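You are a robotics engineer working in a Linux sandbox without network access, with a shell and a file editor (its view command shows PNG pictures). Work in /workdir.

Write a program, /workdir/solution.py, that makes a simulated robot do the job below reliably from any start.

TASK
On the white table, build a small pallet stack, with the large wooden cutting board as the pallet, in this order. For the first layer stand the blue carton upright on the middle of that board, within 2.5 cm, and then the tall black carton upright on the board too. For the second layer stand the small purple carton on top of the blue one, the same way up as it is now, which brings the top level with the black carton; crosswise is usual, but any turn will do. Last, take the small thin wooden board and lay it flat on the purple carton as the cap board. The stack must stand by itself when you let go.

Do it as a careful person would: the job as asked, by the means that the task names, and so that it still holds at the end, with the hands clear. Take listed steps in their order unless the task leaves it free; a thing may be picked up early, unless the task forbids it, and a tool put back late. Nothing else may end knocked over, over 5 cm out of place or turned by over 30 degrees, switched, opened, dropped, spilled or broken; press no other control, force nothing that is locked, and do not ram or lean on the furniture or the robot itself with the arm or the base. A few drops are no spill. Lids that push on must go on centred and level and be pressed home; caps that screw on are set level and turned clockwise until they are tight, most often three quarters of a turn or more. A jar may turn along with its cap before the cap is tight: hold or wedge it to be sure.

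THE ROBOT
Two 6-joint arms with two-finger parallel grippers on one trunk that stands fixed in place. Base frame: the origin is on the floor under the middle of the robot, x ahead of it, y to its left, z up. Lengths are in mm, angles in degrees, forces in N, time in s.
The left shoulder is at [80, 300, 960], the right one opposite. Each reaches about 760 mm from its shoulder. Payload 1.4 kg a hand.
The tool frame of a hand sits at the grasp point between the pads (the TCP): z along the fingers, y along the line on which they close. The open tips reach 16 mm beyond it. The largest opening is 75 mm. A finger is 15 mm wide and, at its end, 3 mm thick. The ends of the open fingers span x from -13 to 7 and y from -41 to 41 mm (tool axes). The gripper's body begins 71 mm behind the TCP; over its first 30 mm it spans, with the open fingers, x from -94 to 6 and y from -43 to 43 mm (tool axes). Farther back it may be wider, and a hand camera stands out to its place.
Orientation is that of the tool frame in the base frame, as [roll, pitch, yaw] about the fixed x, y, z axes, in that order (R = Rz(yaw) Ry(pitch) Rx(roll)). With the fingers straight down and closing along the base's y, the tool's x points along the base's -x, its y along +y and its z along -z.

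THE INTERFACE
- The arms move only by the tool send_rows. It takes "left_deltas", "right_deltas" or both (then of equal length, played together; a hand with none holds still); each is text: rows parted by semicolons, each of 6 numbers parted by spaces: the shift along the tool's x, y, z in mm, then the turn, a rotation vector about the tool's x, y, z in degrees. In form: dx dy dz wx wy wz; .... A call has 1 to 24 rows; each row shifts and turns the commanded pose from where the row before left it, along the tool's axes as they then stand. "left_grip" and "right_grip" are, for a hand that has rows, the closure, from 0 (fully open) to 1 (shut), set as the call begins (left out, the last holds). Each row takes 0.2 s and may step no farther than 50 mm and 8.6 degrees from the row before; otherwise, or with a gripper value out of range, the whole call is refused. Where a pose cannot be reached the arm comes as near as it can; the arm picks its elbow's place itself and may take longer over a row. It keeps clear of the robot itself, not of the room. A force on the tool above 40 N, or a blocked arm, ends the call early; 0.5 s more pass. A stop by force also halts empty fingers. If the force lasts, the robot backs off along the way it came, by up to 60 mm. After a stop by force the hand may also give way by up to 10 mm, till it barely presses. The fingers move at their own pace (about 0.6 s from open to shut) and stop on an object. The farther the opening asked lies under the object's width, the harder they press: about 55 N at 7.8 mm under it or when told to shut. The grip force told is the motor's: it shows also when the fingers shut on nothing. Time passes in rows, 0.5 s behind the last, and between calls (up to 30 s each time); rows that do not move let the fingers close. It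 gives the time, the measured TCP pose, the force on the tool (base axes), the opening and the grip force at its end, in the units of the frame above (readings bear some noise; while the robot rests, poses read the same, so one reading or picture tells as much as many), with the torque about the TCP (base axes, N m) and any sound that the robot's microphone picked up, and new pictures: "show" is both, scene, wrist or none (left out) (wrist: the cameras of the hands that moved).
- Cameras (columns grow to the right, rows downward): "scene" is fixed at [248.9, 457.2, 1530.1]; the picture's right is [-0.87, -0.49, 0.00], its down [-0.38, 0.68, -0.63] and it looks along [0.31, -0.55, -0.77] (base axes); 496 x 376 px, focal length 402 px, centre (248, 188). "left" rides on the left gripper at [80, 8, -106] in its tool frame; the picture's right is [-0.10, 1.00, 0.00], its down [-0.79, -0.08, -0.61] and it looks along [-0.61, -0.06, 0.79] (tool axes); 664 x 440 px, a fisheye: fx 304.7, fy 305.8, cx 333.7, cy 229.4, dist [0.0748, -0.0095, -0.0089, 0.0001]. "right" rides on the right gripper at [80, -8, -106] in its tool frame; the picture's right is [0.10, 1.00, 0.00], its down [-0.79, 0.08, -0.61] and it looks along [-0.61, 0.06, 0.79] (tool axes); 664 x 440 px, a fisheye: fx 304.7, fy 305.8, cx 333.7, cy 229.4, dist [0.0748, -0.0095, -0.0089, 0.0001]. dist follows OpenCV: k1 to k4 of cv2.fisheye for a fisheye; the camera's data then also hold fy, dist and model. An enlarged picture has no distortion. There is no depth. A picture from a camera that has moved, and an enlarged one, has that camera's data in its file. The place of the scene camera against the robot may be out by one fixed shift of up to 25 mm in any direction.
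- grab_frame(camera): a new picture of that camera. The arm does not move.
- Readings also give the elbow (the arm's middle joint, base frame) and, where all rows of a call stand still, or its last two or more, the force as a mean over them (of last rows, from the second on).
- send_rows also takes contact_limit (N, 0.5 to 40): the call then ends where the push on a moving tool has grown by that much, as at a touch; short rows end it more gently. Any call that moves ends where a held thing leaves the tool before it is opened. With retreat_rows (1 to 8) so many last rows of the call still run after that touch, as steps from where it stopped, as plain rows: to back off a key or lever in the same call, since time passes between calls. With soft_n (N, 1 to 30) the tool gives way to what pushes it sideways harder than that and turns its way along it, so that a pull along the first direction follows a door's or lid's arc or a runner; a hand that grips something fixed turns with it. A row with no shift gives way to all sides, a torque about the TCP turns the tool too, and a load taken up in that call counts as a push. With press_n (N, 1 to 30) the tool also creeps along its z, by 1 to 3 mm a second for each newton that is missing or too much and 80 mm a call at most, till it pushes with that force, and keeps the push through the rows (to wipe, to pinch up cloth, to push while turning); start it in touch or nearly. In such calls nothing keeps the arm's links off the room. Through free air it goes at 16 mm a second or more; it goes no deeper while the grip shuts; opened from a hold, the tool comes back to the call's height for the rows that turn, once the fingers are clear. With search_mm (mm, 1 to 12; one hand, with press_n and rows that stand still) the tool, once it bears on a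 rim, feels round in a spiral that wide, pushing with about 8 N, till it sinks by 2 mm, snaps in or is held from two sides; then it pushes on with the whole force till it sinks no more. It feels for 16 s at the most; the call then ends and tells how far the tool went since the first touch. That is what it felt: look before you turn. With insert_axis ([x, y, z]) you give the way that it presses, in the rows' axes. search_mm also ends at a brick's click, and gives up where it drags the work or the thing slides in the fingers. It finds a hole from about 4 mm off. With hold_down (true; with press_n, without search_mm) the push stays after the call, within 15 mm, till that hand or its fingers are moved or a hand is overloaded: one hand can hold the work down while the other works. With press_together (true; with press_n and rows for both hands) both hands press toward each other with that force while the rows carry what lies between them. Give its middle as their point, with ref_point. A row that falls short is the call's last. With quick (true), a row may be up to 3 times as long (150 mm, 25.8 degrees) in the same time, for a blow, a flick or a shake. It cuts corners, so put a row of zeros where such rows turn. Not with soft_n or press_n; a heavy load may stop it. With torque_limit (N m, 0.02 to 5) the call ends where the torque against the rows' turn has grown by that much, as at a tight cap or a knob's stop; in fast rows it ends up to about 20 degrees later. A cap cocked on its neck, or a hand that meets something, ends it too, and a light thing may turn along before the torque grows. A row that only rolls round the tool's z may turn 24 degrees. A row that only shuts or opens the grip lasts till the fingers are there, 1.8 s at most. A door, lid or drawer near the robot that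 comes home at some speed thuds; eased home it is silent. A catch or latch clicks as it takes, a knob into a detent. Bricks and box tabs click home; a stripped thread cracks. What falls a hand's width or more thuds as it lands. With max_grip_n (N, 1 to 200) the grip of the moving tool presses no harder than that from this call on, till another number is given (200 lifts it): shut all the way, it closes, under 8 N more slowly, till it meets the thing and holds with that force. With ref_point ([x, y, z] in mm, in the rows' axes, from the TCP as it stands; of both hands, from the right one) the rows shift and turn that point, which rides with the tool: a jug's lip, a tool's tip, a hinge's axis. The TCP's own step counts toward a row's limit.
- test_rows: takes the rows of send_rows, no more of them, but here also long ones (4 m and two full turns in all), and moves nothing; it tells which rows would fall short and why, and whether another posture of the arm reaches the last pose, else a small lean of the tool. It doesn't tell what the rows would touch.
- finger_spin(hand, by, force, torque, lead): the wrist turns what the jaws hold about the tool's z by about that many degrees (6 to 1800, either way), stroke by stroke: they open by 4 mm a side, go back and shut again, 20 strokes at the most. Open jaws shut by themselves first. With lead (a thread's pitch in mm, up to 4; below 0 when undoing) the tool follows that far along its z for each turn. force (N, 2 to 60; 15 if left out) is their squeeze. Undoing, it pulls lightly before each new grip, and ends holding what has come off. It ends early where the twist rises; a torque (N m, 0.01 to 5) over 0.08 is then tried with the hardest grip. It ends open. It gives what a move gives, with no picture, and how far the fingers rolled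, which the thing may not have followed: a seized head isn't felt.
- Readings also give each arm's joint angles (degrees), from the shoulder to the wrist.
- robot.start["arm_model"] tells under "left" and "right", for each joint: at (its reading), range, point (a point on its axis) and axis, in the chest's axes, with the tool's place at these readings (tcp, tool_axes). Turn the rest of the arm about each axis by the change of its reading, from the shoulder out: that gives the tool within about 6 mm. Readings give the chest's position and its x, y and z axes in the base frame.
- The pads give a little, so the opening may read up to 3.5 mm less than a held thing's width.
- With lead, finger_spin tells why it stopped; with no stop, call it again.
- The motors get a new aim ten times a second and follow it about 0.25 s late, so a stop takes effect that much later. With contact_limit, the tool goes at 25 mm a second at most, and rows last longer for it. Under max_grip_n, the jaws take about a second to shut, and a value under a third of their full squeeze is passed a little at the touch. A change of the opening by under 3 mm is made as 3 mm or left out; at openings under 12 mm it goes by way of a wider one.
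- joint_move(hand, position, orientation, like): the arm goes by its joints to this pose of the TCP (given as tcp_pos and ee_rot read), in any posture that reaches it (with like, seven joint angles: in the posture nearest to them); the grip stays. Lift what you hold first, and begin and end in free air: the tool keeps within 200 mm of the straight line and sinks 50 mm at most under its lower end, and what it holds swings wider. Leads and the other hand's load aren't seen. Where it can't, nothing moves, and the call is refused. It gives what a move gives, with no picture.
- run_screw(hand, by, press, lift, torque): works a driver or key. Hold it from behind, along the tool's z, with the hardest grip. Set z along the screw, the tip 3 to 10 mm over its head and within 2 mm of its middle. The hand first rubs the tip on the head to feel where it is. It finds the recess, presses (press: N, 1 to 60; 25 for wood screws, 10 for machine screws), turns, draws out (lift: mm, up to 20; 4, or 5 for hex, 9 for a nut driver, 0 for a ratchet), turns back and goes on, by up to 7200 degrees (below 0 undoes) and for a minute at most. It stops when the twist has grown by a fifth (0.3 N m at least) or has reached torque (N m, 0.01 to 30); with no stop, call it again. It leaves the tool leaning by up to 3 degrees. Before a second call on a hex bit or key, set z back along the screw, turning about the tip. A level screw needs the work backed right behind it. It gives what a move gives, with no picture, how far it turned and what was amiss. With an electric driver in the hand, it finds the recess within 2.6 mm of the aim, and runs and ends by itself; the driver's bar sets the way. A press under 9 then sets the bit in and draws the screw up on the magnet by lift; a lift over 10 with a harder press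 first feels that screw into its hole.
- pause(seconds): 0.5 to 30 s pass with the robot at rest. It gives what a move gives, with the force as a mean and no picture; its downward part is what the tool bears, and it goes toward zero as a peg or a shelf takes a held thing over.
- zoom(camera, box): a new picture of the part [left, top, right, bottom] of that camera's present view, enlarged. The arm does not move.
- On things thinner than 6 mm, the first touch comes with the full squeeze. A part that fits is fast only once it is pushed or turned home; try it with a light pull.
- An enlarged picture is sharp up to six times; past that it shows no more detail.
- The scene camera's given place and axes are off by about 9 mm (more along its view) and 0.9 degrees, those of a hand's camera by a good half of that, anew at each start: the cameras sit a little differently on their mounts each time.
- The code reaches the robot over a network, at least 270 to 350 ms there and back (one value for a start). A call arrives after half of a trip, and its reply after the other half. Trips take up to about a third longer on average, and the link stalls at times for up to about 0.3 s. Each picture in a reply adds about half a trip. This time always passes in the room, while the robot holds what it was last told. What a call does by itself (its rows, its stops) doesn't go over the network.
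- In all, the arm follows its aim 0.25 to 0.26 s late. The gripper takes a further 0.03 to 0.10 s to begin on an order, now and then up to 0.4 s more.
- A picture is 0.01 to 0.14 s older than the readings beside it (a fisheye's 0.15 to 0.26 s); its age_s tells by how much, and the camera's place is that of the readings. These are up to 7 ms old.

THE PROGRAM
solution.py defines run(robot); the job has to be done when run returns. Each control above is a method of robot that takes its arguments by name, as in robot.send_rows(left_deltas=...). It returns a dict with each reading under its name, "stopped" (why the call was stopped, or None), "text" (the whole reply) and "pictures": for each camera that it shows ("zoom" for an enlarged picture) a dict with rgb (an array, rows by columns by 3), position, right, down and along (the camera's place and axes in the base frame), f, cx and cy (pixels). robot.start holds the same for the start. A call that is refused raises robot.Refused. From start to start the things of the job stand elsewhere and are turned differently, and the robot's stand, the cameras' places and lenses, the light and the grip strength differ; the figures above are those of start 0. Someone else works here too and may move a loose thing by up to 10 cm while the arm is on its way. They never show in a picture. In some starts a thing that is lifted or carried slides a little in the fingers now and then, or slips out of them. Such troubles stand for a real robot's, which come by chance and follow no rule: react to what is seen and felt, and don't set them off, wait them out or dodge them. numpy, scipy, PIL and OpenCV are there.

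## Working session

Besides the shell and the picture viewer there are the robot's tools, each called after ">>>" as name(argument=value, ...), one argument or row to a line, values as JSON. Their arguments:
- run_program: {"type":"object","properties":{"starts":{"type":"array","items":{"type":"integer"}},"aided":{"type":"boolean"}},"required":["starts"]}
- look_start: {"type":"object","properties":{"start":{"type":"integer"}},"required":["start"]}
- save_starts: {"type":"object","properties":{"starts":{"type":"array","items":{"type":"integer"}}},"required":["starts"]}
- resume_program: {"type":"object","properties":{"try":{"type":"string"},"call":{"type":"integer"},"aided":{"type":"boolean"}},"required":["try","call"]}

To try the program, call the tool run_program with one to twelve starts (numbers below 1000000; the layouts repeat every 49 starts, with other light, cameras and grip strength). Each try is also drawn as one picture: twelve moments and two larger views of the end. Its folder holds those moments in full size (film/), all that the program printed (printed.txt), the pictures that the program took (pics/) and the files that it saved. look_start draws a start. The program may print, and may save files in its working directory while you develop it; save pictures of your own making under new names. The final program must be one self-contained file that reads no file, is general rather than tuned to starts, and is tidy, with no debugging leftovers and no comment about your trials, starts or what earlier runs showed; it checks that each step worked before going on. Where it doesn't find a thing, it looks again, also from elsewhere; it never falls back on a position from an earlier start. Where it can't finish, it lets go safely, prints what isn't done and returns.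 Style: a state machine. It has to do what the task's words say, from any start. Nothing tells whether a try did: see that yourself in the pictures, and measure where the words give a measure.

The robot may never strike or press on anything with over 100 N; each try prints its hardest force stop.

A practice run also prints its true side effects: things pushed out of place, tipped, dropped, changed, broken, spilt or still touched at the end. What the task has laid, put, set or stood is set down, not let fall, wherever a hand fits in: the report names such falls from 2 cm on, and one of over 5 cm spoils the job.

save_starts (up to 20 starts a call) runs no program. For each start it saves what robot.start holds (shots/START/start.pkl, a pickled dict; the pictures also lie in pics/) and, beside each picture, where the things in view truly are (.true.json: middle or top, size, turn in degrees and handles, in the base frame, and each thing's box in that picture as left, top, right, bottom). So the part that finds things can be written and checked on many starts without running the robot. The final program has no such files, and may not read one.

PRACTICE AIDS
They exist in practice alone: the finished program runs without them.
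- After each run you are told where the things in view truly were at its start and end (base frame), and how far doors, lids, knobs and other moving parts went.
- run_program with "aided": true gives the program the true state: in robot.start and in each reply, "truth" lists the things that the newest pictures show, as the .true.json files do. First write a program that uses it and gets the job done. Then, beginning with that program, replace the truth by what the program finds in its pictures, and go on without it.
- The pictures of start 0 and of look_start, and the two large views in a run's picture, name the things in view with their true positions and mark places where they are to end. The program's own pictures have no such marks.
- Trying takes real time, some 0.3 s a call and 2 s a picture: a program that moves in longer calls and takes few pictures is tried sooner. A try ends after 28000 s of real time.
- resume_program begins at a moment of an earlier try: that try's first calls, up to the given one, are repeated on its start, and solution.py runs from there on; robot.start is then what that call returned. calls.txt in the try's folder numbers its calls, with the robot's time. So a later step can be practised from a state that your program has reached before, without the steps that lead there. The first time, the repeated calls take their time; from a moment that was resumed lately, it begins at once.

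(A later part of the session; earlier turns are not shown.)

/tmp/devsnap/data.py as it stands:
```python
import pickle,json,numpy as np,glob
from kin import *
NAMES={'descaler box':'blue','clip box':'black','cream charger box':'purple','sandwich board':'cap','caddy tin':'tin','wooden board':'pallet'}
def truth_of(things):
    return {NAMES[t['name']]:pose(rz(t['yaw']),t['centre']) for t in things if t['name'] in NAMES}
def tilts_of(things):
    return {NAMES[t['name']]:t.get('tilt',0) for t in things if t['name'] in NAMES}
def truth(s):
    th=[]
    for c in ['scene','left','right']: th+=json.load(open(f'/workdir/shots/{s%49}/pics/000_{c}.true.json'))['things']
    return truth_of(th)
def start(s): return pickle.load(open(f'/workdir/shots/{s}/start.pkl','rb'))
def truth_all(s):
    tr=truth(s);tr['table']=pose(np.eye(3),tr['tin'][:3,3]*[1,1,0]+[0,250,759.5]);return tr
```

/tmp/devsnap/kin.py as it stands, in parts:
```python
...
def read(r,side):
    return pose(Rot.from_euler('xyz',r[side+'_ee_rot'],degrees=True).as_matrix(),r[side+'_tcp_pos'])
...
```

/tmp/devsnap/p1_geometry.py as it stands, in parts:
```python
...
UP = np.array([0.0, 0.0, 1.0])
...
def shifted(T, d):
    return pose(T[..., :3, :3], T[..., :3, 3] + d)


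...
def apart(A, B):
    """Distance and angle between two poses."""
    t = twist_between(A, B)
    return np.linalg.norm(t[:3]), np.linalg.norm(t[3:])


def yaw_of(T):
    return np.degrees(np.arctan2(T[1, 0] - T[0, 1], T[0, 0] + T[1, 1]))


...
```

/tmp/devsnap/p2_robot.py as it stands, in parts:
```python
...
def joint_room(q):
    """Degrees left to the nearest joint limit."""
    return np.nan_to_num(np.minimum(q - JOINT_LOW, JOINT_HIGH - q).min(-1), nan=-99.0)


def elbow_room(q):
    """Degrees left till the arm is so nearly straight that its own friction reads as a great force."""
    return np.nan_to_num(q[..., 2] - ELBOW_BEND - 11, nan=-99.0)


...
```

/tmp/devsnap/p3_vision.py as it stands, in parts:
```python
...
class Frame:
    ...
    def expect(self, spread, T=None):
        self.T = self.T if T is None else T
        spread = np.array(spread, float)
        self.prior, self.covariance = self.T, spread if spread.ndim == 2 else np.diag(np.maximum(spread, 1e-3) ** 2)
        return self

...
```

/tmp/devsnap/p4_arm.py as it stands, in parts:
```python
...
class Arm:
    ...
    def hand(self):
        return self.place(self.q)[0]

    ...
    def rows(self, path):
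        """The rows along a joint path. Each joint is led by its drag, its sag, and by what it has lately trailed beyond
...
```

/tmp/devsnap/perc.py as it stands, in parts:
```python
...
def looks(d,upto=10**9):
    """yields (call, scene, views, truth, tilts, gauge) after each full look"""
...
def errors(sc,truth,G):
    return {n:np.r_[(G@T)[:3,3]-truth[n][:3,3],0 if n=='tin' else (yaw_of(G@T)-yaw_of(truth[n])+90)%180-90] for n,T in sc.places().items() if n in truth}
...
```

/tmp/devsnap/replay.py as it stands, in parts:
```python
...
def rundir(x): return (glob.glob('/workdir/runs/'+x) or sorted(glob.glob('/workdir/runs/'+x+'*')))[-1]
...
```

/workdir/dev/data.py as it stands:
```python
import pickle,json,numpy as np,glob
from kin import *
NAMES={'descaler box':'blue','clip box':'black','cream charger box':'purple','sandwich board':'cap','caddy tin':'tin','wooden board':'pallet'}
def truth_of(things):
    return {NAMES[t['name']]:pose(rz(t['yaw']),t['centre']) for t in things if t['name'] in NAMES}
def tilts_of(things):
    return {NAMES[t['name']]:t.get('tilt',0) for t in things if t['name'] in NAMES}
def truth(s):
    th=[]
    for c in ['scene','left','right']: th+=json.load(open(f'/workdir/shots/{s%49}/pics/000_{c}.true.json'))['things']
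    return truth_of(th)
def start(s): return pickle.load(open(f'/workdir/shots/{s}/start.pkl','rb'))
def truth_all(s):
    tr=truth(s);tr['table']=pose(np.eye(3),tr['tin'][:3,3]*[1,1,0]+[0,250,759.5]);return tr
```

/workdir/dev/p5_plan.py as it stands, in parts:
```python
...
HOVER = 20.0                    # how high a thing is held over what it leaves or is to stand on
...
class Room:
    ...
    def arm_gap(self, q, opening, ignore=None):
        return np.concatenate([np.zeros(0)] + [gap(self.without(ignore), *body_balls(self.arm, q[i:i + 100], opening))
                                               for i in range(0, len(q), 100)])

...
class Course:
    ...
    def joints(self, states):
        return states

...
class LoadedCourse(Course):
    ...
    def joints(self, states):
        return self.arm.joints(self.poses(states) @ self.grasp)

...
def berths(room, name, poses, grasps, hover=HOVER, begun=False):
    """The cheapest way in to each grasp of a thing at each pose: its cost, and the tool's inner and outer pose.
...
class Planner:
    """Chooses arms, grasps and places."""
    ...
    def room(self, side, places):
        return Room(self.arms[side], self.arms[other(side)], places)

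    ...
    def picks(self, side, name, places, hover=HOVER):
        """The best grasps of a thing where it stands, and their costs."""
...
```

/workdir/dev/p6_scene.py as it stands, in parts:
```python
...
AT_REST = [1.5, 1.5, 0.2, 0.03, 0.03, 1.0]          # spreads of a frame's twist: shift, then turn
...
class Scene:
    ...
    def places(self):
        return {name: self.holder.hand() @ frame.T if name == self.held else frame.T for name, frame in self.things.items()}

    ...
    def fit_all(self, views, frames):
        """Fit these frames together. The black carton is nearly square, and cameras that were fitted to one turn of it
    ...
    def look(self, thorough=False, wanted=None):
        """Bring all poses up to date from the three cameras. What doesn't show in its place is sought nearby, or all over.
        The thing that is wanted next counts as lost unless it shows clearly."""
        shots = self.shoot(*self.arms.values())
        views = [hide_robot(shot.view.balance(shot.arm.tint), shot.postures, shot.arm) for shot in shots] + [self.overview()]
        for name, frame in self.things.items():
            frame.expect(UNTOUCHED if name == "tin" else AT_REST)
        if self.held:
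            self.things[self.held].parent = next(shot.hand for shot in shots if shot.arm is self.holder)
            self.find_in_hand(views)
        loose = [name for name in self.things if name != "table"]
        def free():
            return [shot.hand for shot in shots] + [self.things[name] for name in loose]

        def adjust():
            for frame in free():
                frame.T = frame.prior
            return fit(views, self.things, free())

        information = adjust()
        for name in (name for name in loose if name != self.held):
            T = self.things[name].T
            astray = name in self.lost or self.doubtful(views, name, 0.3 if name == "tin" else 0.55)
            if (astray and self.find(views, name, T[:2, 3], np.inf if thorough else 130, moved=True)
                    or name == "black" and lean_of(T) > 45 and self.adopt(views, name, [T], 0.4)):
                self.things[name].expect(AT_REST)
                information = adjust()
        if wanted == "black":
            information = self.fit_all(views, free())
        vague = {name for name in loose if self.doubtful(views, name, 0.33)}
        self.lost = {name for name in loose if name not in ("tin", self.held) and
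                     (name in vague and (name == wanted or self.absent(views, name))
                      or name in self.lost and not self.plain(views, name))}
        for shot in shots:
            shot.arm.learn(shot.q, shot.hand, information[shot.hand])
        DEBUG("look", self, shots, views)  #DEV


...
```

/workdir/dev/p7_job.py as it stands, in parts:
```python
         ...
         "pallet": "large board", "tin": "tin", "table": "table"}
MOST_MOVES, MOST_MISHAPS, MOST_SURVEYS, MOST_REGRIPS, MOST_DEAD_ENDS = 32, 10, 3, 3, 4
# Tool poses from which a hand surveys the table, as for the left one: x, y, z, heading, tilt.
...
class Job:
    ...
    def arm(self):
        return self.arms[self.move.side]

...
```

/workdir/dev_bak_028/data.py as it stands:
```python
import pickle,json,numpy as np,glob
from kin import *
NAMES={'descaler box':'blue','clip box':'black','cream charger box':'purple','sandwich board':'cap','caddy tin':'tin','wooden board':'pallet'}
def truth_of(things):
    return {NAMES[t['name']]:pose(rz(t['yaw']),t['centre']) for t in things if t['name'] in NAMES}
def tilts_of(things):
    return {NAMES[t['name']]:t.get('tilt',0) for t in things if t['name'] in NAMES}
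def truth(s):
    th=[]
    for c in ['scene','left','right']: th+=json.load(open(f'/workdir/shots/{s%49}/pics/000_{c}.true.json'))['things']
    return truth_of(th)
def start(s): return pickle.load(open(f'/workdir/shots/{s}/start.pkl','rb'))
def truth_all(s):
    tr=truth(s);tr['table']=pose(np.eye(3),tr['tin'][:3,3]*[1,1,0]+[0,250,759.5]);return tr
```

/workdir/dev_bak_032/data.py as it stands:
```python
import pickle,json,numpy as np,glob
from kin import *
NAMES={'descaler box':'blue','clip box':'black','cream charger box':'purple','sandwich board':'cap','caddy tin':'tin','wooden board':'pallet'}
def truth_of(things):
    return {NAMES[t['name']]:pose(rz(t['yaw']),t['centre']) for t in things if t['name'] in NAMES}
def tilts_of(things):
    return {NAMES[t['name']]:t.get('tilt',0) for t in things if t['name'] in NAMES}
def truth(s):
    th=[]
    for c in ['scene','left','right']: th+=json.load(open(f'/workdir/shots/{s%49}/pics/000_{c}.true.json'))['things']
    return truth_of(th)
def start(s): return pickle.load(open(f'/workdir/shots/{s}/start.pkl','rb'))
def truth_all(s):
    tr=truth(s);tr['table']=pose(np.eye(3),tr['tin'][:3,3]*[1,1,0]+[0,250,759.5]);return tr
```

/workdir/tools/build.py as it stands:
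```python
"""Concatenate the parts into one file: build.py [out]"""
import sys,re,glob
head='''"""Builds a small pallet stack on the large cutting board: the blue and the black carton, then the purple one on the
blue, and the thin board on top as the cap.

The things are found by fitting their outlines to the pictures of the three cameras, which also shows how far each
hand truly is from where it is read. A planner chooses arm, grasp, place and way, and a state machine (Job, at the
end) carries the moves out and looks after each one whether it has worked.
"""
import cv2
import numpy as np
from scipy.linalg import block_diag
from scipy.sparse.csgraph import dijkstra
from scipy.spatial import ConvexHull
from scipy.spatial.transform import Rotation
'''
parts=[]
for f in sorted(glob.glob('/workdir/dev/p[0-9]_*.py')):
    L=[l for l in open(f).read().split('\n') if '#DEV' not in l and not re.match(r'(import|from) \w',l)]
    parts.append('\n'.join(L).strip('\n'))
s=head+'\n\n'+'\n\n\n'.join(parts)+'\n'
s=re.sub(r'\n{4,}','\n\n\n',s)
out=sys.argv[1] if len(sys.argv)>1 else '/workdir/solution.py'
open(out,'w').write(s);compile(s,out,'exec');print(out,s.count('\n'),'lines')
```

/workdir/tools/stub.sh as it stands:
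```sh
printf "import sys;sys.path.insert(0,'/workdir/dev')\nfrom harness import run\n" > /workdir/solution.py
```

```bash
cd /workdir && cat > /tmp/r139.py <<'E'
import sys;sys.path.insert(0,'/workdir/dev')
from perc import *
d=rundir(sys.argv[1]);lo,hi=int(sys.argv[2]),int(sys.argv[3])
for i,sc,views,truth,tilts,G in looks(d,hi):
    if i<lo: continue
    P=sc.places();pl=Planner(sc.arms);pl.bold=True;room=pl.room('left',P)
    g,c=pl.picks('left','black',P)
    print(i,'black',P['black'][:3,3],'yaw %.1f'%yaw_of(P['black']),'err',errors(sc,truth,G)['black'],'hand',sc.arms['left'].hand()[:3,3],'n',len(g))
    for k in range(min(3,len(g))):
        cost,inner,outer=[x[0,0] for x in berths(room,'black',P['black'][None],g[k][None],HOVER,True)]
        q=room.arm.joints(np.array([inner,outer,shifted(inner,20*UP)]))
        print('     %.1f (berth %.1f) tilt %.0f skew %.0f'%(c[k],cost,np.degrees(np.arccos(-g[k,2,2])),np.degrees(np.arcsin(g[k,0,1]))),g[k,:3,3],'joint',joint_room(q),'elbow',elbow_room(q),'gap',room.arm_gap(q,75,'black'),'outer',(outer-inner)[:3,3])
    pickle.dump((P,{s:(a.errors,a.q) for s,a in sc.arms.items()}),open('/tmp/s139_%d.pkl'%i,'wb'))
E
timeout 560 python3 /tmp/r139.py 036_start139 130 180
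```

```text
130 black [625.7  87.4 862.9] yaw 90.9 err [0.2 0.8 0.9 1.2] hand [ 298.3  478.6 1020.4] n 8
     10.4 (berth 2.1) tilt 70 skew 8 [15.  -0.  48.5] joint [13.5 10.5 13.5] elbow [19.4 19.6 14.9] gap [43.  43.1 43. ] outer [-10.2  64.9 -30.7]
     12.5 (berth 2.9) tilt 70 skew 8 [15.  -0.  60.5] joint [13.5 10.5 13.5] elbow [16.9 17.6 11.4] gap [43.  43.1 43. ] outer [-10.2  64.9 -30.7]
     12.7 (berth 4.1) tilt 80 skew 8 [15.  -0.  48.5] joint [5.3 0.8 5.3] elbow [37.4 28.7 35.5] gap [43.  43.1 43. ] outer [-9.9 63.2 11.3]
132 black [625.8  87.7 862.9] yaw 91.0 err [0.3 1.  0.9 1.3] hand [ 297.9  478.8 1020.5] n 8
     10.4 (berth 2.1) tilt 70 skew 8 [15.  -0.  48.5] joint [13.5 10.5 13.5] elbow [19.5 19.8 15. ] gap [43. 43. 43.] outer [-10.2  64.9 -30.7]
     12.5 (berth 2.9) tilt 70 skew 8 [15.  -0.  60.5] joint [13.5 10.5 13.5] elbow [17.  17.8 11.5] gap [43. 43. 43.] outer [-10.2  64.9 -30.7]
     12.6 (berth 4.1) tilt 80 skew 8 [15.  -0.  48.5] joint [5.3 0.9 5.3] elbow [37.4 28.9 35.5] gap [43.  43.1 43. ] outer [-10.   63.2  11.3]
135 black [625.3  88.1 862.8] yaw 90.6 err [-0.3  1.5  0.8  1. ] hand [609.2 246.  913. ] n 4
     9.9 (berth 1.6) tilt 70 skew 8 [15.  -0.  48.5] joint [13.1 10.1 13.1] elbow [21.9 21.5 17.8] gap [42.6 42.6 42.6] outer [ -9.9  65.  -30.7]
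     11.8 (berth 2.2) tilt 70 skew 8 [15.  -0.  60.5] joint [13.1 10.1 13.1] elbow [19.6 19.6 14.7] gap [42.6 42.6 42.6] outer [ -9.9  65.  -30.7]
     12.8 (berth 4.2) tilt 80 skew 8 [15.  -0.  48.5] joint [4.9 1.9 4.9] elbow [39.1 21.9 37.3] gap [42.6 42.6 42.6] outer [-6.  39.7 86.1]
138 black [625.5  86.7 862.8] yaw 90.1 err [-0.   0.1  0.8  0.4] hand [616.4 210.  895.5] n 4
     11.8 (berth 3.5) tilt 70 skew 8 [15.  -0.  48.5] joint [12.9 10.  12.9] elbow [19.  18.  14.5] gap [42.5 42.5 42.5] outer [ -9.2  65.1 -30.7]
     14.0 (berth 4.4) tilt 70 skew 8 [15.  -0.  60.5] joint [12.9 10.  12.9] elbow [16.5 15.9 10.9] gap [42.5 42.5 42.5] outer [ -9.2  65.1 -30.7]
     19.3 (berth 10.8) tilt 80 skew 8 [15.  -0.  48.5] joint [4.6 0.3 4.5] elbow [37.2 26.4 35.3] gap [42.5 42.5 42.5] outer [-9.  63.4 11.3]
142 black [625.5  86.6 862.9] yaw 89.8 err [-0.1 -0.1  0.9  0.1] hand [619.3 170.5 878.5] n 4
     11.0 (berth 2.7) tilt 70 skew 8 [15.  -0.  48.5] joint [12.8 10.  12.8] elbow [17.3 15.7 12.4] gap [42.5 42.5 42.5] outer [ -8.9  65.1 -30.7]
     13.5 (berth 3.9) tilt 70 skew 8 [15.  -0.  60.5] joint [12.8 10.  12.8] elbow [14.6 13.3  8.4] gap [42.5 42.5 42.5] outer [ -8.9  65.1 -30.7]
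     18.1 (berth 9.6) tilt 80 skew 8 [15.  -0.  48.5] joint [4.3 0.2 4.3] elbow [36.1 23.7 34. ] gap [42.5 42.5 42.5] outer [-8.7 63.4 11.3]
145 black [626.3  86.9 863. ] yaw 91.6 err [0.7 0.3 1.  1.9] hand [612.  208.1 894.4] n 10
     10.6 (berth 2.4) tilt 70 skew 8 [15.  -0.  48.5] joint [13.9 10.7 13.9] elbow [23.2 24.7 19.3] gap [42.5 42.5 42.5] outer [-10.9  64.8 -30.7]
     11.5 (berth 5.4) tilt 70 skew 5 [ 0.  -0.5 48.5] joint [13.   9.8 13. ] elbow [11.4  7.3  4.8] gap [42.5 42.5 42.5] outer [ -9.1  78.8 -37. ]
     12.4 (berth 2.8) tilt 70 skew 8 [15.  -0.  60.5] joint [13.9 10.7 13.9] elbow [21.  22.9 16.3] gap [42.5 42.5 42.5] outer [-10.9  64.8 -30.7]
149 black [626.   87.2 863. ] yaw 91.5 err [0.5 0.6 1.  1.8] hand [ 298.4  476.6 1020.8] n 8
     9.9 (berth 1.6) tilt 70 skew 8 [15.  -0.  48.5] joint [13.9 10.7 13.9] elbow [21.9 23.2 17.8] gap [42.5 42.5 42.5] outer [-10.8  64.8 -30.7]
     11.7 (berth 2.1) tilt 70 skew 8 [15.  -0.  60.5] joint [13.9 10.7 13.9] elbow [19.6 21.4 14.7] gap [42.5 42.5 42.5] outer [-10.8  64.8 -30.7]
     12.2 (berth 3.6) tilt 80 skew 8 [15.  -0.  48.5] joint [5.8 2.8 5.8] elbow [39.1 23.7 37.2] gap [42.5 42.5 42.5] outer [-6.6 39.6 86.1]
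152 black [625.5  87.4 862.9] yaw 90.4 err [-0.1  0.8  0.9  0.8] hand [606.5 246.5 912.3] n 4
     10.1 (berth 1.8) tilt 70 skew 8 [15.  -0.  48.5] joint [13.  10.1 13. ] elbow [20.9 20.3 16.7] gap [42.3 42.3 42.3] outer [ -9.6  65.  -30.7]
     12.1 (berth 2.5) tilt 70 skew 8 [15.  -0.  60.5] joint [13.  10.1 13. ] elbow [18.5 18.3 13.4] gap [42.3 42.3 42.3] outer [ -9.6  65.  -30.7]
     12.9 (berth 4.4) tilt 80 skew 8 [15.  -0.  48.5] joint [4.7 1.8 4.7] elbow [38.5 20.5 36.6] gap [42.3 42.3 42.3] outer [-5.9 39.7 86.1]
155 black [626.1  86.6 862.9] yaw 91.8 err [ 0.5 -0.   0.9  2.1] hand [613.7 208.1 897.1] n 11
     10.2 (berth 4.1) tilt 70 skew 5 [ 0.  -0.5 48.5] joint [13.   9.7 13. ] elbow [14.  11.1  8.4] gap [42.2 42.2 42.2] outer [ -9.4  78.7 -37. ]
     10.6 (berth 2.4) tilt 70 skew 8 [15.  -0.  48.5] joint [14.  10.7 14. ] elbow [25.  26.7 21.2] gap [42.2 42.2 42.2] outer [-11.2  64.7 -30.7]
     12.2 (berth 5.7) tilt 80 skew 5 [ 0.  -0.5 48.5] joint [ 4.7 -0.2  4.7] elbow [34.2 16.3 32.1] gap [42.2 42.2 42.2] outer [-9.3 78.2 13.9]
159 black [626.   86.5 863. ] yaw 91.3 err [ 0.5 -0.1  1.   1.7] hand [618.9 169.6 879.7] n 9
     9.9 (berth 1.6) tilt 70 skew 8 [15.  -0.  48.5] joint [13.7 10.6 13.7] elbow [23.  24.2 19. ] gap [42.2 42.2 42.2] outer [-10.6  64.8 -30.7]
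     11.7 (berth 2.1) tilt 70 skew 8 [15.  -0.  60.5] joint [13.7 10.6 13.7] elbow [20.8 22.4 16. ] gap [42.2 42.2 42.2] outer [-10.6  64.8 -30.7]
     11.9 (berth 5.7) tilt 70 skew 5 [ 0.  -0.5 48.5] joint [12.8  9.7 12.8] elbow [11.2  6.3  4.5] gap [42.2 42.2 42.2] outer [ -8.7  78.8 -37. ]
162 black [625.8  86.8 863. ] yaw 91.4 err [0.2 0.2 1.  1.7] hand [628.5 202.6 874.1] n 10
     9.9 (berth 1.7) tilt 70 skew 8 [15.  -0.  48.5] joint [13.8 10.6 13.8] elbow [23.2 24.3 19.2] gap [42.2 42.3 42.2] outer [-10.7  64.8 -30.7]
     11.5 (berth 5.4) tilt 70 skew 5 [ 0.  -0.5 48.5] joint [12.9  9.7 12.9] elbow [11.4  6.6  4.8] gap [42.2 42.3 42.2] outer [ -8.8  78.8 -37. ]
     11.7 (berth 2.1) tilt 70 skew 8 [15.  -0.  60.5] joint [13.8 10.6 13.8] elbow [20.9 22.6 16.2] gap [42.2 42.3 42.2] outer [-10.7  64.8 -30.7]
165 black [625.9  86.2 863. ] yaw 91.2 err [ 0.3 -0.4  1.   1.6] hand [620.7 178.6 862.1] n 9
     13.2 (berth 5.0) tilt 70 skew 8 [15.  -0.  48.5] joint [13.7 10.5 13.7] elbow [23.  24.  18.9] gap [42. 42. 42.] outer [-10.5  64.9 -30.7]
     13.9 (berth 5.3) tilt 80 skew 8 [15.  -0.  48.5] joint [5.6 2.5 5.6] elbow [39.9 24.3 38. ] gap [42. 42. 42.] outer [-6.5 39.6 86.1]
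     14.6 (berth 7.5) tilt 80 skew 5 [15.  -0.  48.5] joint [ 3.2 -0.4  3.2] elbow [31.3 17.9 28.9] gap [42.  24.1 42. ] outer [ -7.1  65.1 -45.9]
169 black [626.   87.2 862.8] yaw 90.8 err [0.4 0.6 0.8 1.2] hand [616.5 169.8 852.7] n 5
     13.6 (berth 5.0) tilt 80 skew 8 [15.  -0.  48.5] joint [5. 2. 5.] elbow [39.1 22.4 37.2] gap [41.9 41.9 41.9] outer [-6.2 39.7 86.1]
     14.1 (berth 5.8) tilt 70 skew 8 [15.  -0.  48.5] joint [13.2 10.1 13.2] elbow [21.7 21.7 17.5] gap [41.9 41.9 41.9] outer [-10.1  64.9 -30.7]
     14.8 (berth 4.9) tilt 80 skew 8 [15.  -0.  60.5] joint [5.  2.2 5. ] elbow [38.  21.7 35.8] gap [41.9 41.9 41.9] outer [-5.7 36.6 79.3]
172 black [625.8  87.7 862.8] yaw 90.8 err [0.3 1.  0.8 1.1] hand [612.6 203.9 874.4] n 4
     13.2 (berth 4.9) tilt 70 skew 8 [15.  -0.  48.5] joint [13.3 10.2 13.3] elbow [20.9 20.9 16.7] gap [41.9 41.9 41.9] outer [-10.   64.9 -30.7]
     14.7 (berth 6.1) tilt 80 skew 8 [15.  -0.  48.5] joint [5.1 2.1 5.1] elbow [38.5 21.3 36.6] gap [41.9 41.9 41.9] outer [-6.1 39.7 86.1]
     15.1 (berth 5.5) tilt 70 skew 8 [15.  -0.  60.5] joint [13.3 10.2 13.3] elbow [18.5 19.  13.4] gap [41.9 41.9 41.9] outer [-10.   64.9 -30.7]
177 black [625.8  87.5 862.8] yaw 90.8 err [0.2 0.9 0.8 1.2] hand [ 298.   476.  1019.5] n 8
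     10.2 (berth 1.9) tilt 70 skew 8 [15.  -0.  48.5] joint [13.5 10.5 13.5] elbow [20.4 20.7 16.1] gap [41.9 41.9 41.9] outer [-10.1  64.9 -30.7]
     12.2 (berth 2.6) tilt 70 skew 8 [15.  -0.  60.5] joint [13.5 10.5 13.5] elbow [18.  18.7 12.7] gap [41.9 41.9 41.9] outer [-10.1  64.9 -30.7]
     12.6 (berth 4.0) tilt 80 skew 8 [15.  -0.  48.5] joint [5.3 2.3 5.3] elbow [38.1 20.9 36.2] gap [41.9 41.9 41.9] outer [-6.2 39.7 86.1]
```

```bash
cd /workdir && python3 - <<'E'
p='dev/p6_scene.py';s=open(p).read()
s=s.replace('''        if wanted == "black":
            information = self.fit_all(views, free())
''','''        if wanted == "black":
            black, known = self.things[wanted], self.things[wanted].prior
            self.fit_all(views, free())
            black.expect(AT_REST, black.T if apart(black.T, known)[1] > 45 else known)
            information = adjust()
''')
s=s.replace('''        The thing that is wanted next counts as lost unless it shows clearly."""''','''        The thing that is wanted next counts as lost unless it shows clearly, and the black one is tried crosswise too."""''')
open(p,'w').write(s)
p='dev/p7_job.py';s=open(p).read()
s=s.replace("= 32, 10, 3, 3, 4","= 32, 10, 3, 3, 6")
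open(p,'w').write(s)
E
grep -n "MOST_DEAD" dev/p7_job.py; sed -n 1,200p runs/036_start43/trace.txt | cut -c1-150 | sed -n 1,45p; sh tools/stub.sh
```

```text
14:MOST_MOVES, MOST_MISHAPS, MOST_SURVEYS, MOST_REGRIPS, MOST_DEAD_ENDS = 32, 10, 3, 3, 6
249:        if self.dead_ends >= MOST_DEAD_ENDS:
survey t=0 cpu=0 
 views ['0.93', '0.89', '0.85', '0.74', '0.90', '0.85', '0.84', '0.89', '0.85', '0.83', '0.87']
  [26] pal 628/695(-0,1,-0,-0) blu 363/435(0,2,-0,0) bla 457/561(-0,3,1,1) pur 238/278(-1,-2,-0,0) tin 87/132(0,-2,-0,0) cap 404/441(1,-2,0,0)  
choose t=68 cpu=19 
fetch t=68 cpu=32 black right cost 13.8 serves blue tilt 60 at [ 0.   0.  48.5] target [419.8 -78.3 862.5]
  [29]   
  [32]   
  [35]   
  [38]   
  [41]   
  [44]   
  [47]   
  [51]   
  [54]   
  [57]   
  [61] *bla 31/44+62/82+3/3(-4,7,1,9)  
enter t=146 cpu=42 
  [66] *bla 25/35+30/35+3/6(-4,6,1,9)  
grip t=156 cpu=43 
  !! [67] black moved [471. 163. 862.] -> [469. 165. 863.] yaw -99->-95 tilt 0
gripped t=162 cpu=43 open 60.1 force [-1.8 -3.1  0.1] grip 14.1
lift t=162 cpu=43 
  [72] *BLA 30/35+31/62+6/8(1,-1,0,4) grasp [ 6.2  0.2 49.9] lean 0.7/0 z 884 
aim t=168 cpu=45 
  [75] *BLA 25/36+53/63+2/3(-3,6,4,2) grasp [-0.9 -2.  46.6] lean 0.7/1 z 911 
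aim t=183 cpu=56 
  [78] *BLA 34/40+52/63+5/6(-2,3,2,3) grasp [-0.9 -2.5 48. ] lean 1.3/1 z 915 
  [81] *BLA 33/37+50/63+1/5(-2,5,3,2) grasp [-0.5 -2.2 46.4] lean 2.0/2 z 911 
  [84] BLA 32/35+54/63+4/8(-2,3,3,2) grasp [-0.3 -1.9 47.2] lean 1.5/1 z 906 
  [87] BLA 29/32+53/63+6/11(-1,3,2,2) grasp [-0.5 -2.  47.7] lean 1.6/2 z 899 
  [90] *BLA 23/31+43/65+7/12(-1,-3,1,3) grasp [ 5.8  0.1 48.4] lean 1.8/1 z 884 
aim t=224 cpu=76 
  [93] BLA 18/27+52/63+8/12(-0,3,2,2) grasp [-0.5 -1.9 48.2] lean 0.8/1 z 901 
aim t=238 cpu=87 
  [96] BLA 20/26+52/63+7/10(-0,1,2,2) grasp [-0.4 -1.8 48.4] lean 0.8/1 z 901 
  [99] BLA 14/24+55/67+0/0(0,2,2,-0) grasp [ 1.5 -0.3 53.8] lean 3.2/3 z 884 
aim t=258 cpu=98 
  [102] BLA 16/25+59/68+6/13(0,1,2,0) grasp [ 1.5 -0.4 53.8] lean 2.6/3 z 900 
  [105] BLA 16/25+55/67+15/15(0,-0,1,-1) grasp [ 1.4 -0.2 54.7] lean 2.1/2 z 913 
  [108] BLA 15/26+64/68+24/25(-0,-1,1,-1) grasp [ 1.7  0.1 54. ] lean 1.5/1 z 925 
  [111] BLA 12/23+65/68+15/26(-1,-2,3,0) grasp [ 1.5 -0.3 53.8] lean 1.7/2 z 936 
  [114] BLA 13/21+60/66+12/26(-1,-2,3,-1) grasp [ 1.2 -0.3 53.4] lean 2.4/2 z 947 
  [117] BLA 13/22+61/68+11/22(-0,-2,2,-1) grasp [ 0.7 -0.5 53.2] lean 2.1/2 z 924 
  [120] BLA 10/20+63/73+6/11(0,-4,1,-1) grasp [ 1.2 -0.5 56.7] lean 1.3/1 z 896 
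  [123] BLA 10/16+65/73+4/7(-0,-5,2,-1) *tin 7/10+10/26+0/0(0,-2,-0,0) grasp [ 1.3 -0.4 56.8] lean 0.9/1 z 881 
```

>>> run_program(
  starts=[139,335,384,433,482,531],
  aided=true,
)

```text
start 139: the program ran to its end; ended at 919 s after 457 calls; force stops 0; side effects: none; picture: runs/037_start139/film.png
truly, at the start (base frame, mm): descaler box middle [641.0, 188.0, 825.0], turned 0.0 degrees; fruit board top [648.0, -97.0, 774.0], turned -3.0 degrees; clip box middle [630.0, 87.0, 862.0], turned -91.0 degrees; cream charger box middle [555.0, -345.0, 795.0], turned 99.0 degrees; sandwich board middle [670.0, -320.0, 885.0], turned 0.0 degrees; caddy tin middle [670.0, -320.0, 820.0], turned 0.0 degrees; wooden board middle [648.0, -97.0, 767.0], turned -3.0 degrees
truly, at the end (base frame, mm): descaler box middle [649.0, -95.0, 839.0], turned -34.0 degrees; fruit board top [648.0, -97.0, 774.0], turned -3.0 degrees; clip box middle [551.0, -39.0, 876.0], turned -96.0 degrees; cream charger box middle [648.0, -95.0, 938.0], turned -153.0 degrees; sandwich board middle [648.0, -92.0, 978.0], turned 68.0 degrees; bean-to-cup steam wand middle [358.0, -840.0, 1106.0], turned to -0.0 degrees (shut 0.0, open 50.0); caddy tin middle [670.0, -320.0, 820.0], turned 0.0 degrees
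truly, parts that move: bean-to-cup steam wand turns from 0 (shut) to 50 (open) degrees: -0 at the start, -0 to -0 on the way, -0 at the end
The stack is built.

start 335: the program ran to its end; ended at 989 s after 499 calls; force stops 0; side effects: none; picture: runs/037_start335/film.png
truly, at the start (base frame, mm): descaler box middle [641.0, 188.0, 825.0], turned 0.0 degrees; fruit board top [648.0, -97.0, 774.0], turned -3.0 degrees; clip box middle [630.0, 87.0, 862.0], turned -91.0 degrees; cream charger box middle [555.0, -345.0, 795.0], turned 99.0 degrees; sandwich board middle [670.0, -320.0, 885.0], turned 0.0 degrees; caddy tin middle [670.0, -320.0, 820.0], turned 0.0 degrees; wooden board middle [648.0, -97.0, 767.0], turned -3.0 degrees
truly, at the end (base frame, mm): descaler box middle [649.0, -95.0, 839.0], turned -34.0 degrees; fruit board top [648.0, -97.0, 774.0], turned -3.0 degrees; clip box middle [551.0, -37.0, 876.0], turned -95.0 degrees; cream charger box middle [648.0, -95.0, 938.0], turned -138.0 degrees; sandwich board middle [649.0, -99.0, 978.0], turned 71.0 degrees; bean-to-cup steam wand middle [358.0, -840.0, 1106.0], turned to -0.0 degrees (shut 0.0, open 50.0)
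truly, parts that move: bean-to-cup steam wand turns from 0 (shut) to 50 (open) degrees: -0 at the start, -0 to -0 on the way, -0 at the end
The stack is built.

start 384: the program ran to its end; ended at 1064 s after 514 calls; force stops 0; side effects: none; picture: runs/037_start384/film.png
truly, at the start (base frame, mm): descaler box middle [641.0, 188.0, 825.0], turned 0.0 degrees; fruit board top [648.0, -97.0, 774.0], turned -3.0 degrees; clip box middle [630.0, 87.0, 862.0], turned -91.0 degrees; cream charger box middle [555.0, -345.0, 795.0], turned 99.0 degrees; sandwich board middle [670.0, -320.0, 885.0], turned 0.0 degrees; caddy tin middle [670.0, -320.0, 820.0], turned 0.0 degrees; wooden board middle [648.0, -97.0, 767.0], turned -3.0 degrees
truly, at the end (base frame, mm): descaler box middle [645.0, -97.0, 839.0], turned -33.0 degrees; fruit board top [648.0, -97.0, 774.0], turned -3.0 degrees; clip box middle [556.0, -39.0, 876.0], turned -6.0 degrees; cream charger box middle [644.0, -94.0, 938.0], turned -136.0 degrees; sandwich board middle [649.0, -98.0, 978.0], turned 53.0 degrees; bean-to-cup steam wand middle [358.0, -840.0, 1106.0], turned to -0.0 degrees (shut 0.0, open 50.0); caddy tin middle [670.0, -320.0, 820.0], turned 0.0 degrees
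truly, parts that move: bean-to-cup steam wand turns from 0 (shut) to 50 (open) degrees: -0 at the start, -0 to -0 on the way, -0 at the end
The stack is built.

start 433: the program ran to its end; ended at 1047 s after 500 calls; force stops 0; side effects: none; picture: runs/037_start433/film.png
truly, at the start (base frame, mm): descaler box middle [641.0, 188.0, 825.0], turned 0.0 degrees; fruit board top [648.0, -97.0, 774.0], turned -3.0 degrees; clip box middle [630.0, 87.0, 862.0], turned -91.0 degrees; cream charger box middle [555.0, -345.0, 795.0], turned 99.0 degrees; sandwich board middle [670.0, -320.0, 885.0], turned 0.0 degrees; caddy tin middle [670.0, -320.0, 820.0], turned 0.0 degrees; wooden board middle [648.0, -97.0, 767.0], turned -3.0 degrees
truly, at the end (base frame, mm): descaler box middle [648.0, -95.0, 839.0], turned -34.0 degrees; fruit board top [648.0, -97.0, 774.0], turned -3.0 degrees; clip box middle [560.0, -34.0, 876.0], turned -2.0 degrees; cream charger box middle [649.0, -94.0, 938.0], turned -137.0 degrees; sandwich board middle [653.0, -100.0, 978.0], turned 63.0 degrees; bean-to-cup steam wand middle [358.0, -840.0, 1106.0], turned to -0.0 degrees (shut 0.0, open 50.0); caddy tin middle [670.0, -320.0, 820.0], turned 0.0 degrees
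truly, parts that move: bean-to-cup steam wand turns from 0 (shut) to 50 (open) degrees: -0 at the start, -0 to -0 on the way, -0 at the end
Interrupted: out of reach
Interrupted: stopped in row 1 (right hand): the held thing left the tool; the commanded pose is now the measured one
The stack is built.

start 482: the program ran to its end; ended at 797 s after 389 calls; force stops 0; side effects: none; picture: runs/037_start482/film.png
truly, at the start (base frame, mm): descaler box middle [641.0, 188.0, 825.0], turned 0.0 degrees; fruit board top [648.0, -97.0, 774.0], turned -3.0 degrees; clip box middle [630.0, 87.0, 862.0], turned -91.0 degrees; cream charger box middle [555.0, -345.0, 795.0], turned 99.0 degrees; sandwich board middle [670.0, -320.0, 885.0], turned 0.0 degrees; caddy tin middle [670.0, -320.0, 820.0], turned 0.0 degrees; wooden board middle [648.0, -97.0, 767.0], turned -3.0 degrees
truly, at the end (base frame, mm): descaler box middle [646.0, -97.0, 839.0], turned -33.0 degrees; fruit board top [648.0, -97.0, 774.0], turned -3.0 degrees; clip box middle [557.0, -37.0, 876.0], turned -6.0 degrees; cream charger box middle [586.0, -400.0, 795.0], turned 93.0 degrees; sandwich board middle [684.0, -340.0, 885.0], turned 75.0 degrees; bean-to-cup steam wand middle [358.0, -840.0, 1106.0], turned to -0.0 degrees (shut 0.0, open 50.0); caddy tin middle [670.0, -320.0, 820.0], turned 0.0 degrees
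truly, parts that move: bean-to-cup steam wand turns from 0 (shut) to 50 (open) degrees: -0 at the start, -0 to -0 on the way, -0 at the end
Not done: no safe way was found to move the purple carton. The purple carton is not in place on the blue carton. The cap board is not in place on the purple carton.

start 531: the program ran to its end; ended at 942 s after 467 calls; force stops 0; side effects: none; picture: runs/037_start531/film.png
truly, at the start (base frame, mm): descaler box middle [641.0, 188.0, 825.0], turned 0.0 degrees; fruit board top [648.0, -97.0, 774.0], turned -3.0 degrees; clip box middle [630.0, 87.0, 862.0], turned -91.0 degrees; cream charger box middle [555.0, -345.0, 795.0], turned 99.0 degrees; sandwich board middle [670.0, -320.0, 885.0], turned 0.0 degrees; caddy tin middle [670.0, -320.0, 820.0], turned 0.0 degrees; wooden board middle [648.0, -97.0, 767.0], turned -3.0 degrees
truly, at the end (base frame, mm): descaler box middle [649.0, -94.0, 839.0], turned -33.0 degrees; fruit board top [648.0, -97.0, 774.0], turned -3.0 degrees; clip box middle [554.0, -35.0, 876.0], turned -95.0 degrees; cream charger box middle [649.0, -93.0, 938.0], turned -137.0 degrees; sandwich board middle [652.0, -94.0, 978.0], turned 72.0 degrees; bean-to-cup steam wand middle [358.0, -840.0, 1106.0], turned to -0.0 degrees (shut 0.0, open 50.0)
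truly, parts that move: bean-to-cup steam wand turns from 0 (shut) to 50 (open) degrees: -0 at the start, -0 to -0 on the way, -0 at the end
The stack is built.
```

```bash
cd /workdir && python3 tools/build.py; for s in 482 433 384; do echo "== $s"; grep -E '!!|STOP|stopped|^(fetch|search|lower|withdraw|recover|back_out)' runs/037_start$s/trace.txt | cut -c1-170; done; python3 - <<'E'
import re,glob,numpy as np
n=0;rows=[]
for f in sorted(glob.glob('/workdir/runs/0*/trace.txt')):
    run=f.split('/')[-2]
    if int(run[:3])<12: continue
    n+=1;ev={}
    for m in re.finditer(r'!! \[(\d+)\] (\w+) moved \[(.*?)\] -> \[(.*?)\] yaw (\S+)->(\S+) tilt (\S+)',open(f).read()):
        a,b=np.array(m[3].split(),float),np.array(m[4].split(),float)
        k=next((k for k in ev if k[0]==m[2] and int(m[1])-k[1]<5),(m[2],int(m[1])))
        e=ev.setdefault(k,[a,b,float(m[5]),float(m[6]),m[7]]);e[1]=b;e[3]=float(m[6]);e[4]=m[7]
    for k,(a,b,y0,y1,t) in ev.items():
        d=b-a
        if np.linalg.norm(d)>25 and abs(d[2])<3: rows.append((run,k,a[:2],d[:2],round(np.linalg.norm(d)),y1-y0))
print(n,'runs',len(rows),'shoves')
for r in rows: print(*r)
E
```

```text
/workdir/solution.py 2151 lines
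== 482
fetch t=68 cpu=47 blue left cost 8.8 serves None tilt 70 at [ 0.  0. 23.] target [646.1 -88.8 838.8]
withdraw t=239 cpu=85 
withdraw t=285 cpu=94 
fetch t=289 cpu=100 black left cost 78.7 serves None tilt 80 at [15.  -0.  48.5] target [550.  -30.1 876. ]
fetch t=422 cpu=135 cap right cost 37.6 serves purple tilt 0 at [-73.  44.   0.] target [ 694.1 -312.5  885.4]
fetch t=619 cpu=180 purple right cost 16.7 serves None tilt 50 at [10. -0.  6.] target [646.4 -87.8 938.6]
  !! [354] purple moved [ 555. -345.  795.] -> [ 580. -362.  795.] yaw 99->100 tilt 0
  !! [358] purple moved [ 581. -365.  795.] -> [ 586. -398.  795.] yaw 99->93 tilt 0
withdraw t=740 cpu=201 
withdraw t=770 cpu=206 
withdraw t=773 cpu=210 
withdraw t=779 cpu=214 
withdraw t=785 cpu=217 
withdraw t=790 cpu=222 
== 433
fetch t=70 cpu=46 blue left cost 8.9 serves None tilt 70 at [ 0.  0. 23.] target [648.8 -91.6 838.8]
withdraw t=242 cpu=82 
withdraw t=271 cpu=87 
fetch t=275 cpu=93 black left cost 79.9 serves None tilt 80 at [15.  -0.  48.5] target [551.9 -33.9 876.3]
stopped out of reach t=327 cpu=99 
recover t=327 cpu=99 
fetch t=405 cpu=130 cap right cost 39.7 serves purple tilt 0 at [-73.  44.   0.] target [ 696.8 -315.   885.1]
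fetch t=590 cpu=176 purple right cost 18.7 serves None tilt 50 at [10. -0.  6.] target [649.9 -89.4 938.8]
STOPPED stopped in row 1 (right hand): the held thing left the tool; the commanded pose is now the measured one
stopped stopped in row 1 (right hand): the held thing left the tool; the commanded pose is now the measured one t=723 cpu=196 
recover t=723 cpu=196 
fetch t=729 cpu=199 purple right cost 17.0 serves None tilt 50 at [10. -0.  6.] target [649.9 -89.9 938.8]
fetch t=847 cpu=249 cap right cost 10.9 serves None tilt 0 at [-73.  44.   0.] target [651.6 -89.7 978.6]
withdraw t=1008 cpu=287 
== 384
fetch t=69 cpu=55 blue left cost 9.0 serves None tilt 70 at [ 0.  0. 23.] target [647.6 -90.8 838.9]
fetch t=245 cpu=103 black left cost 66.4 serves None tilt 70 at [ 0.   0.  48.5] target [550.5 -32.1 876.2]
withdraw t=264 cpu=110 
withdraw t=306 cpu=117 
fetch t=311 cpu=123 black left cost 79.2 serves None tilt 80 at [15.  -0.  48.5] target [550.4 -33.  876.1]
  !! [159] black moved [630.  87. 862.] -> [631.  87. 863.] yaw -91->-87 tilt 0
fetch t=459 cpu=164 cap right cost 39.0 serves purple tilt 0 at [-73.  44.   0.] target [ 695.8 -314.9  885.2]
fetch t=657 cpu=213 purple right cost 17.4 serves None tilt 50 at [10. -0.  6.] target [646.6 -91.4 938.9]
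fetch t=870 cpu=272 cap right cost 11.2 serves None tilt 0 at [-73.  44.   0.] target [651.7 -93.3 978.9]
withdraw t=1026 cpu=309 
90 runs 6 shoves
012_start18 ('purple', 28) [ 495. -343.] [-2. 57.] 57 -2.0
013_start1 ('purple', 124) [ 423. -334.] [ 86. -12.] 87 2.0
014_start14 ('purple', 200) [ 452. -314.] [-58.  71.] 92 -1.0
031_start6899 ('purple', 274) [ 360. -219.] [81.  3.] 81 4.0
032_start6868 ('purple', 315) [ 531. -315.] [59. 51.] 78 -3.0
037_start482 ('purple', 354) [ 555. -345.] [ 31. -53.] 61 -6.0
```

```bash
cd /workdir && grep -n "" runs/037_start482/trace.txt | sed -n '/fetch t=619/,$p' | cut -c1-190 | head -50; sed -n '345,365p' runs/037_start482/calls.txt | cut -c1-170; cat tools/calls.py | head -30
```

```text
113:fetch t=619 cpu=180 purple right cost 16.7 serves None tilt 50 at [10. -0.  6.] target [646.4 -87.8 938.6]
114:  [293] *tin 4/6+4/24+2/4(0,-1,1,0)  
115:  [296] *tin 0/5+15/25+0/2(5,8,0,0)  
116:  [299] *tin 0/5+16/27+0/0(5,8,0,0)  
117:  [302] *tin 0/5+11/18+0/0(5,8,0,0)  
118:  [305] *tin 0/5+0/0+0/0(5,8,0,0)  
119:  [308] *tin 0/5+0/0+0/0(5,8,0,0)  
120:  [311] *tin 0/5+0/0+0/0(5,8,0,0)  
121:  [314] *tin 0/5+0/0+4/5(5,8,0,0)  
122:  [317] *tin 0/5+0/0+7/8(5,8,0,0)  
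123:  [320] *tin 0/5+0/0+6/9(5,8,0,0)  
124:  [324] *tin 0/5+0/0+3/3(5,8,0,0)  
125:  [327] *tin 0/5+0/0+6/9(5,8,0,0)  
126:  [330] *tin 0/5+0/0+8/11(5,8,0,0)  
127:  [333] *tin 0/5+0/0+8/10(5,8,0,0)  
128:  [336] *tin 0/5+0/5+7/8(5,8,0,0)  
129:  [339] *tin 0/5+0/5+5/7(5,8,0,0)  
130:  [342] *tin 2/5+0/5+4/6(5,8,0,0)  
131:  [345]   
132:  [348]   
133:  [352]   
134:enter t=716 cpu=198 
135:  !! [354] purple moved [ 555. -345.  795.] -> [ 580. -362.  795.] yaw 99->100 tilt 0
136:  !! [358] purple moved [ 581. -365.  795.] -> [ 586. -398.  795.] yaw 99->93 tilt 0
137:  [361] *pur 0/0+45/68+23/36(-1,-2,-0,5)  
138:choose t=740 cpu=200 
139:withdraw t=740 cpu=201 
140:  [365] *pur 8/9+41/62+31/36(-1,-1,-0,3)  
141:  [368]   
142:  [371] *tin 3/5+24/57+7/9(0,-1,1,0)  
143:  [374]   
144:  [379]   
145:choose t=770 cpu=205 
146:withdraw t=770 cpu=206 
147:  [381]   
148:choose t=773 cpu=207 
149:withdraw t=773 cpu=210 
150:  [383]   
151:choose t=779 cpu=211 
152:withdraw t=779 cpu=214 
153:  [385]   
154:choose t=785 cpu=215 
155:withdraw t=785 cpu=217 
156:  [387]   
157:choose t=790 cpu=218 
158:withdraw t=790 cpu=222 
159:  [389]   
160:report t=796 cpu=222 
345 705.8 s zoom
346 708.6 s send_rows
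347 709.6 s send_rows
348 710.6 s zoom
349 712.9 s send_rows
350 714.8 s send_rows
351 715.8 s send_rows
352 716.8 s zoom
353 720.7 s send_rows
354 722.2 s send_rows
355 724.7 s send_rows
356 725.9 s send_rows
357 727.2 s send_rows
358 729.9 s send_rows
359 731.2 s send_rows
360 732.3 s send_rows
361 733.3 s zoom
362 740.4 s send_rows
363 743.7 s send_rows
364 744.8 s send_rows
365 745.7 s zoom
import sys;sys.path.insert(0,'/workdir/dev')
from replay import *
from data import truth_of
d=rundir(sys.argv[1]);L=pickle.load(open(d+'/log.pkl','rb'))
np.set_printoptions(precision=1,suppress=True,linewidth=220)
for i in range(int(sys.argv[2]),min(len(L),int(sys.argv[3])+1)):
    n,k,r=L[i]
    if 'time' not in r: print(i,n);continue
    s=sys.argv[4]
    x=''
    if r.get('truth') and len(sys.argv)>5:
        t=truth_of(r['truth'])
        x=' '.join('%s %s lean %.1f yaw %.0f'%(m,t[m][:3,3],lean_of(t[m]),yaw_of(t[m])) for m in sys.argv[5:] if m in t)
    print(i,'t%.0f'%r['time'],'rows',k.get(s+'_deltas','').count(';')+1,'g',k.get(s+'_grip',''),np.array(r[s+'_tcp_pos']),'F',np.array(r[s+'_force']),'o',r[s+'_opening'],r[s+'_grasp_force'],r['stopped'] or '',x)
```

```bash
cd /workdir && python3 tools/calls.py 037_start482 346 362 right purple; ls runs/037_start482/pics | awk -F_ '$1>=345 && $1<=362' | grep png; cat /tmp/sheet.py; sed -n 100,113p runs/037_start482/trace.txt | cut -c1-170
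```

```text
346 t709 rows 4 g  [ 532.7 -350.4  905.3] F [-11.4  -3.7  -1.4] o 52.2 0.0  purple [ 555. -345.  795.] lean 0.0 yaw 99
347 t710 rows 1 g  [ 532.6 -350.2  905.3] F [-6.3 -0.8 -0.9] o 52.2 0.0  purple [ 555. -345.  795.] lean 0.0 yaw 99
348 zoom
349 t713 rows 4 g  [ 555.  -344.1  866.3] F [-8.1 -2.8  0.1] o 52.2 0.1  purple [ 555. -345.  795.] lean 0.0 yaw 99
350 t715 rows 4 g 0.22666666666666668 [ 553.4 -344.5  864. ] F [-6.4 -1.5 -0.5] o 58.1 0.0  purple [ 555. -345.  795.] lean 0.0 yaw 99
351 t716 rows 1 g  [ 553.5 -344.5  864. ] F [-6.5 -0.8 -0.3] o 58.1 0.1  purple [ 555. -345.  795.] lean 0.0 yaw 99
352 zoom
353 t721 rows 12 g  [ 541.8 -281.5  850.2] F [-5.2 -2.6 -1.2] o 58.1 0.1  purple [ 555. -345.  795.] lean 0.0 yaw 99
354 t722 rows 3 g  [ 542.5 -281.4  847.7] F [ 3.4  1.3 -0.1] o 58.1 0.0  purple [ 580. -362.  795.] lean 0.0 yaw 100
355 t725 rows 8 g  [ 544.9 -303.4  827.6] F [ 3.4  2.9 -1.6] o 58.1 0.1  purple [ 580. -362.  795.] lean 0.0 yaw 100
356 t726 rows 2 g  [ 545.8 -304.7  826.9] F [ 0.9  2.6 -0.1] o 58.1 0.0  purple [ 581. -363.  795.] lean 0.0 yaw 100
357 t727 rows 2 g  [ 545.1 -306.3  825.9] F [5.8 3.  0. ] o 58.1 0.0  purple [ 581. -365.  795.] lean 0.0 yaw 99
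358 t730 rows 9 g  [ 550.5 -340.1  792.9] F [-1.7  0.6  0.9] o 58.1 0.0  purple [ 586. -398.  795.] lean 0.0 yaw 93
359 t731 rows 2 g  [ 550.9 -341.   793.8] F [ 9.9  2.8 -3.3] o 58.1 0.1  purple [ 586. -399.  795.] lean 0.0 yaw 93
360 t732 rows 1 g  [ 551.4 -341.1  793.5] F [ 4.   2.5 -1.1] o 58.1 0.5  purple [ 586. -399.  795.] lean 0.0 yaw 93
361 zoom
362 t740 rows 20 g  [ 541.7 -271.5  857. ] F [-11.7  -5.4  -1.2] o 58.1 0.1  purple [ 586. -400.  795.] lean 0.0 yaw 93
346_left.png
346_right.png
347_zoom.png
349_left.png
349_right.png
350_zoom.png
352_left.png
352_right.png
353_zoom.png
355_left.png
355_right.png
356_zoom.png
358_left.png
358_right.png
359_zoom.png
362_left.png
362_right.png
import sys,glob,os,cv2,numpy as np
d='/workdir/runs/'+sys.argv[1]+'/pics/'
kinds=sys.argv[2].split(',')
rows=[]
for n in map(int,sys.argv[3:]):
    ims=[]
    for k in kinds:
        fs=sorted((int(os.path.basename(f).split('_')[0]),f) for f in glob.glob(d+'*_%s.png'%k))
        m,f=next((m,f) for m,f in fs if m>=n)
        im=cv2.imread(f);im=cv2.resize(im,(int(im.shape[1]*330/im.shape[0]),330));cv2.putText(im,'%d %s'%(m,k),(5,20),0,0.7,(0,255,0),2);ims.append(im)
    rows.append(np.hstack(ims))
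w=max(r.shape[1] for r in rows)
cv2.imwrite('/workdir/view/a.png',np.vstack([np.pad(r,((0,0),(0,w-r.shape[1]),(0,0))) for r in rows]))
  [265] CAP 0/0+75/83+49/52(1,1,1,-2) grasp [-73.2  41.2   0. ] lean 2.3/2 z 931 
  [268] CAP 0/0+75/84+43/47(1,-1,0,-1) grasp [-72.4  43.3  -0.1] lean 4.3/4 z 937 
  [271] *tin 4/5+17/53+13/16(0,-1,1,0) CAP 0/0+77/85+33/46(1,-2,2,0) grasp [-71.8  45.1  -0.2] lean 6.3/6 z 950 
  [274] *tin 4/5+19/56+8/10(0,-1,1,0) CAP 0/0+70/85+37/42(1,-1,2,-1) grasp [-72.5  44.3  -0.2] lean 8.6/8 z 934 
  [277] *tin 4/5+23/62+0/2(0,-1,1,0) CAP 0/0+57/81+26/41(1,5,1,-1) grasp [-76.8  43.6   0.7] lean 9.5/9 z 912 
set_down t=585 cpu=170 cap right cost 38.4 serves purple tilt 0 at [-71.4  39.7  -0.3] target [ 688.  -328.2  885.6]
  [282] CAP 1/1+57/82+34/44(2,4,1,1) grasp [-77.   45.7   0.7] lean 0.3/1 z 892 
  [285] CAP 1/1+57/82+36/45(2,4,0,1) grasp [-77.4  45.7   0.8] lean 0.1/0 z 886 
let_go t=608 cpu=176 open 9.6 force [-1.7  0.5  0.4] grip 45.4
unloaded t=613 cpu=176 open 9.6 force [-0.4  0.6  3.2] grip 45.4
released t=615 cpu=176 open 52.2 force [-1.7  1.1  2.3] grip 0.0
  [290]   
choose t=619 cpu=176 
fetch t=619 cpu=180 purple right cost 16.7 serves None tilt 50 at [10. -0.  6.] target [646.4 -87.8 938.6]
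```

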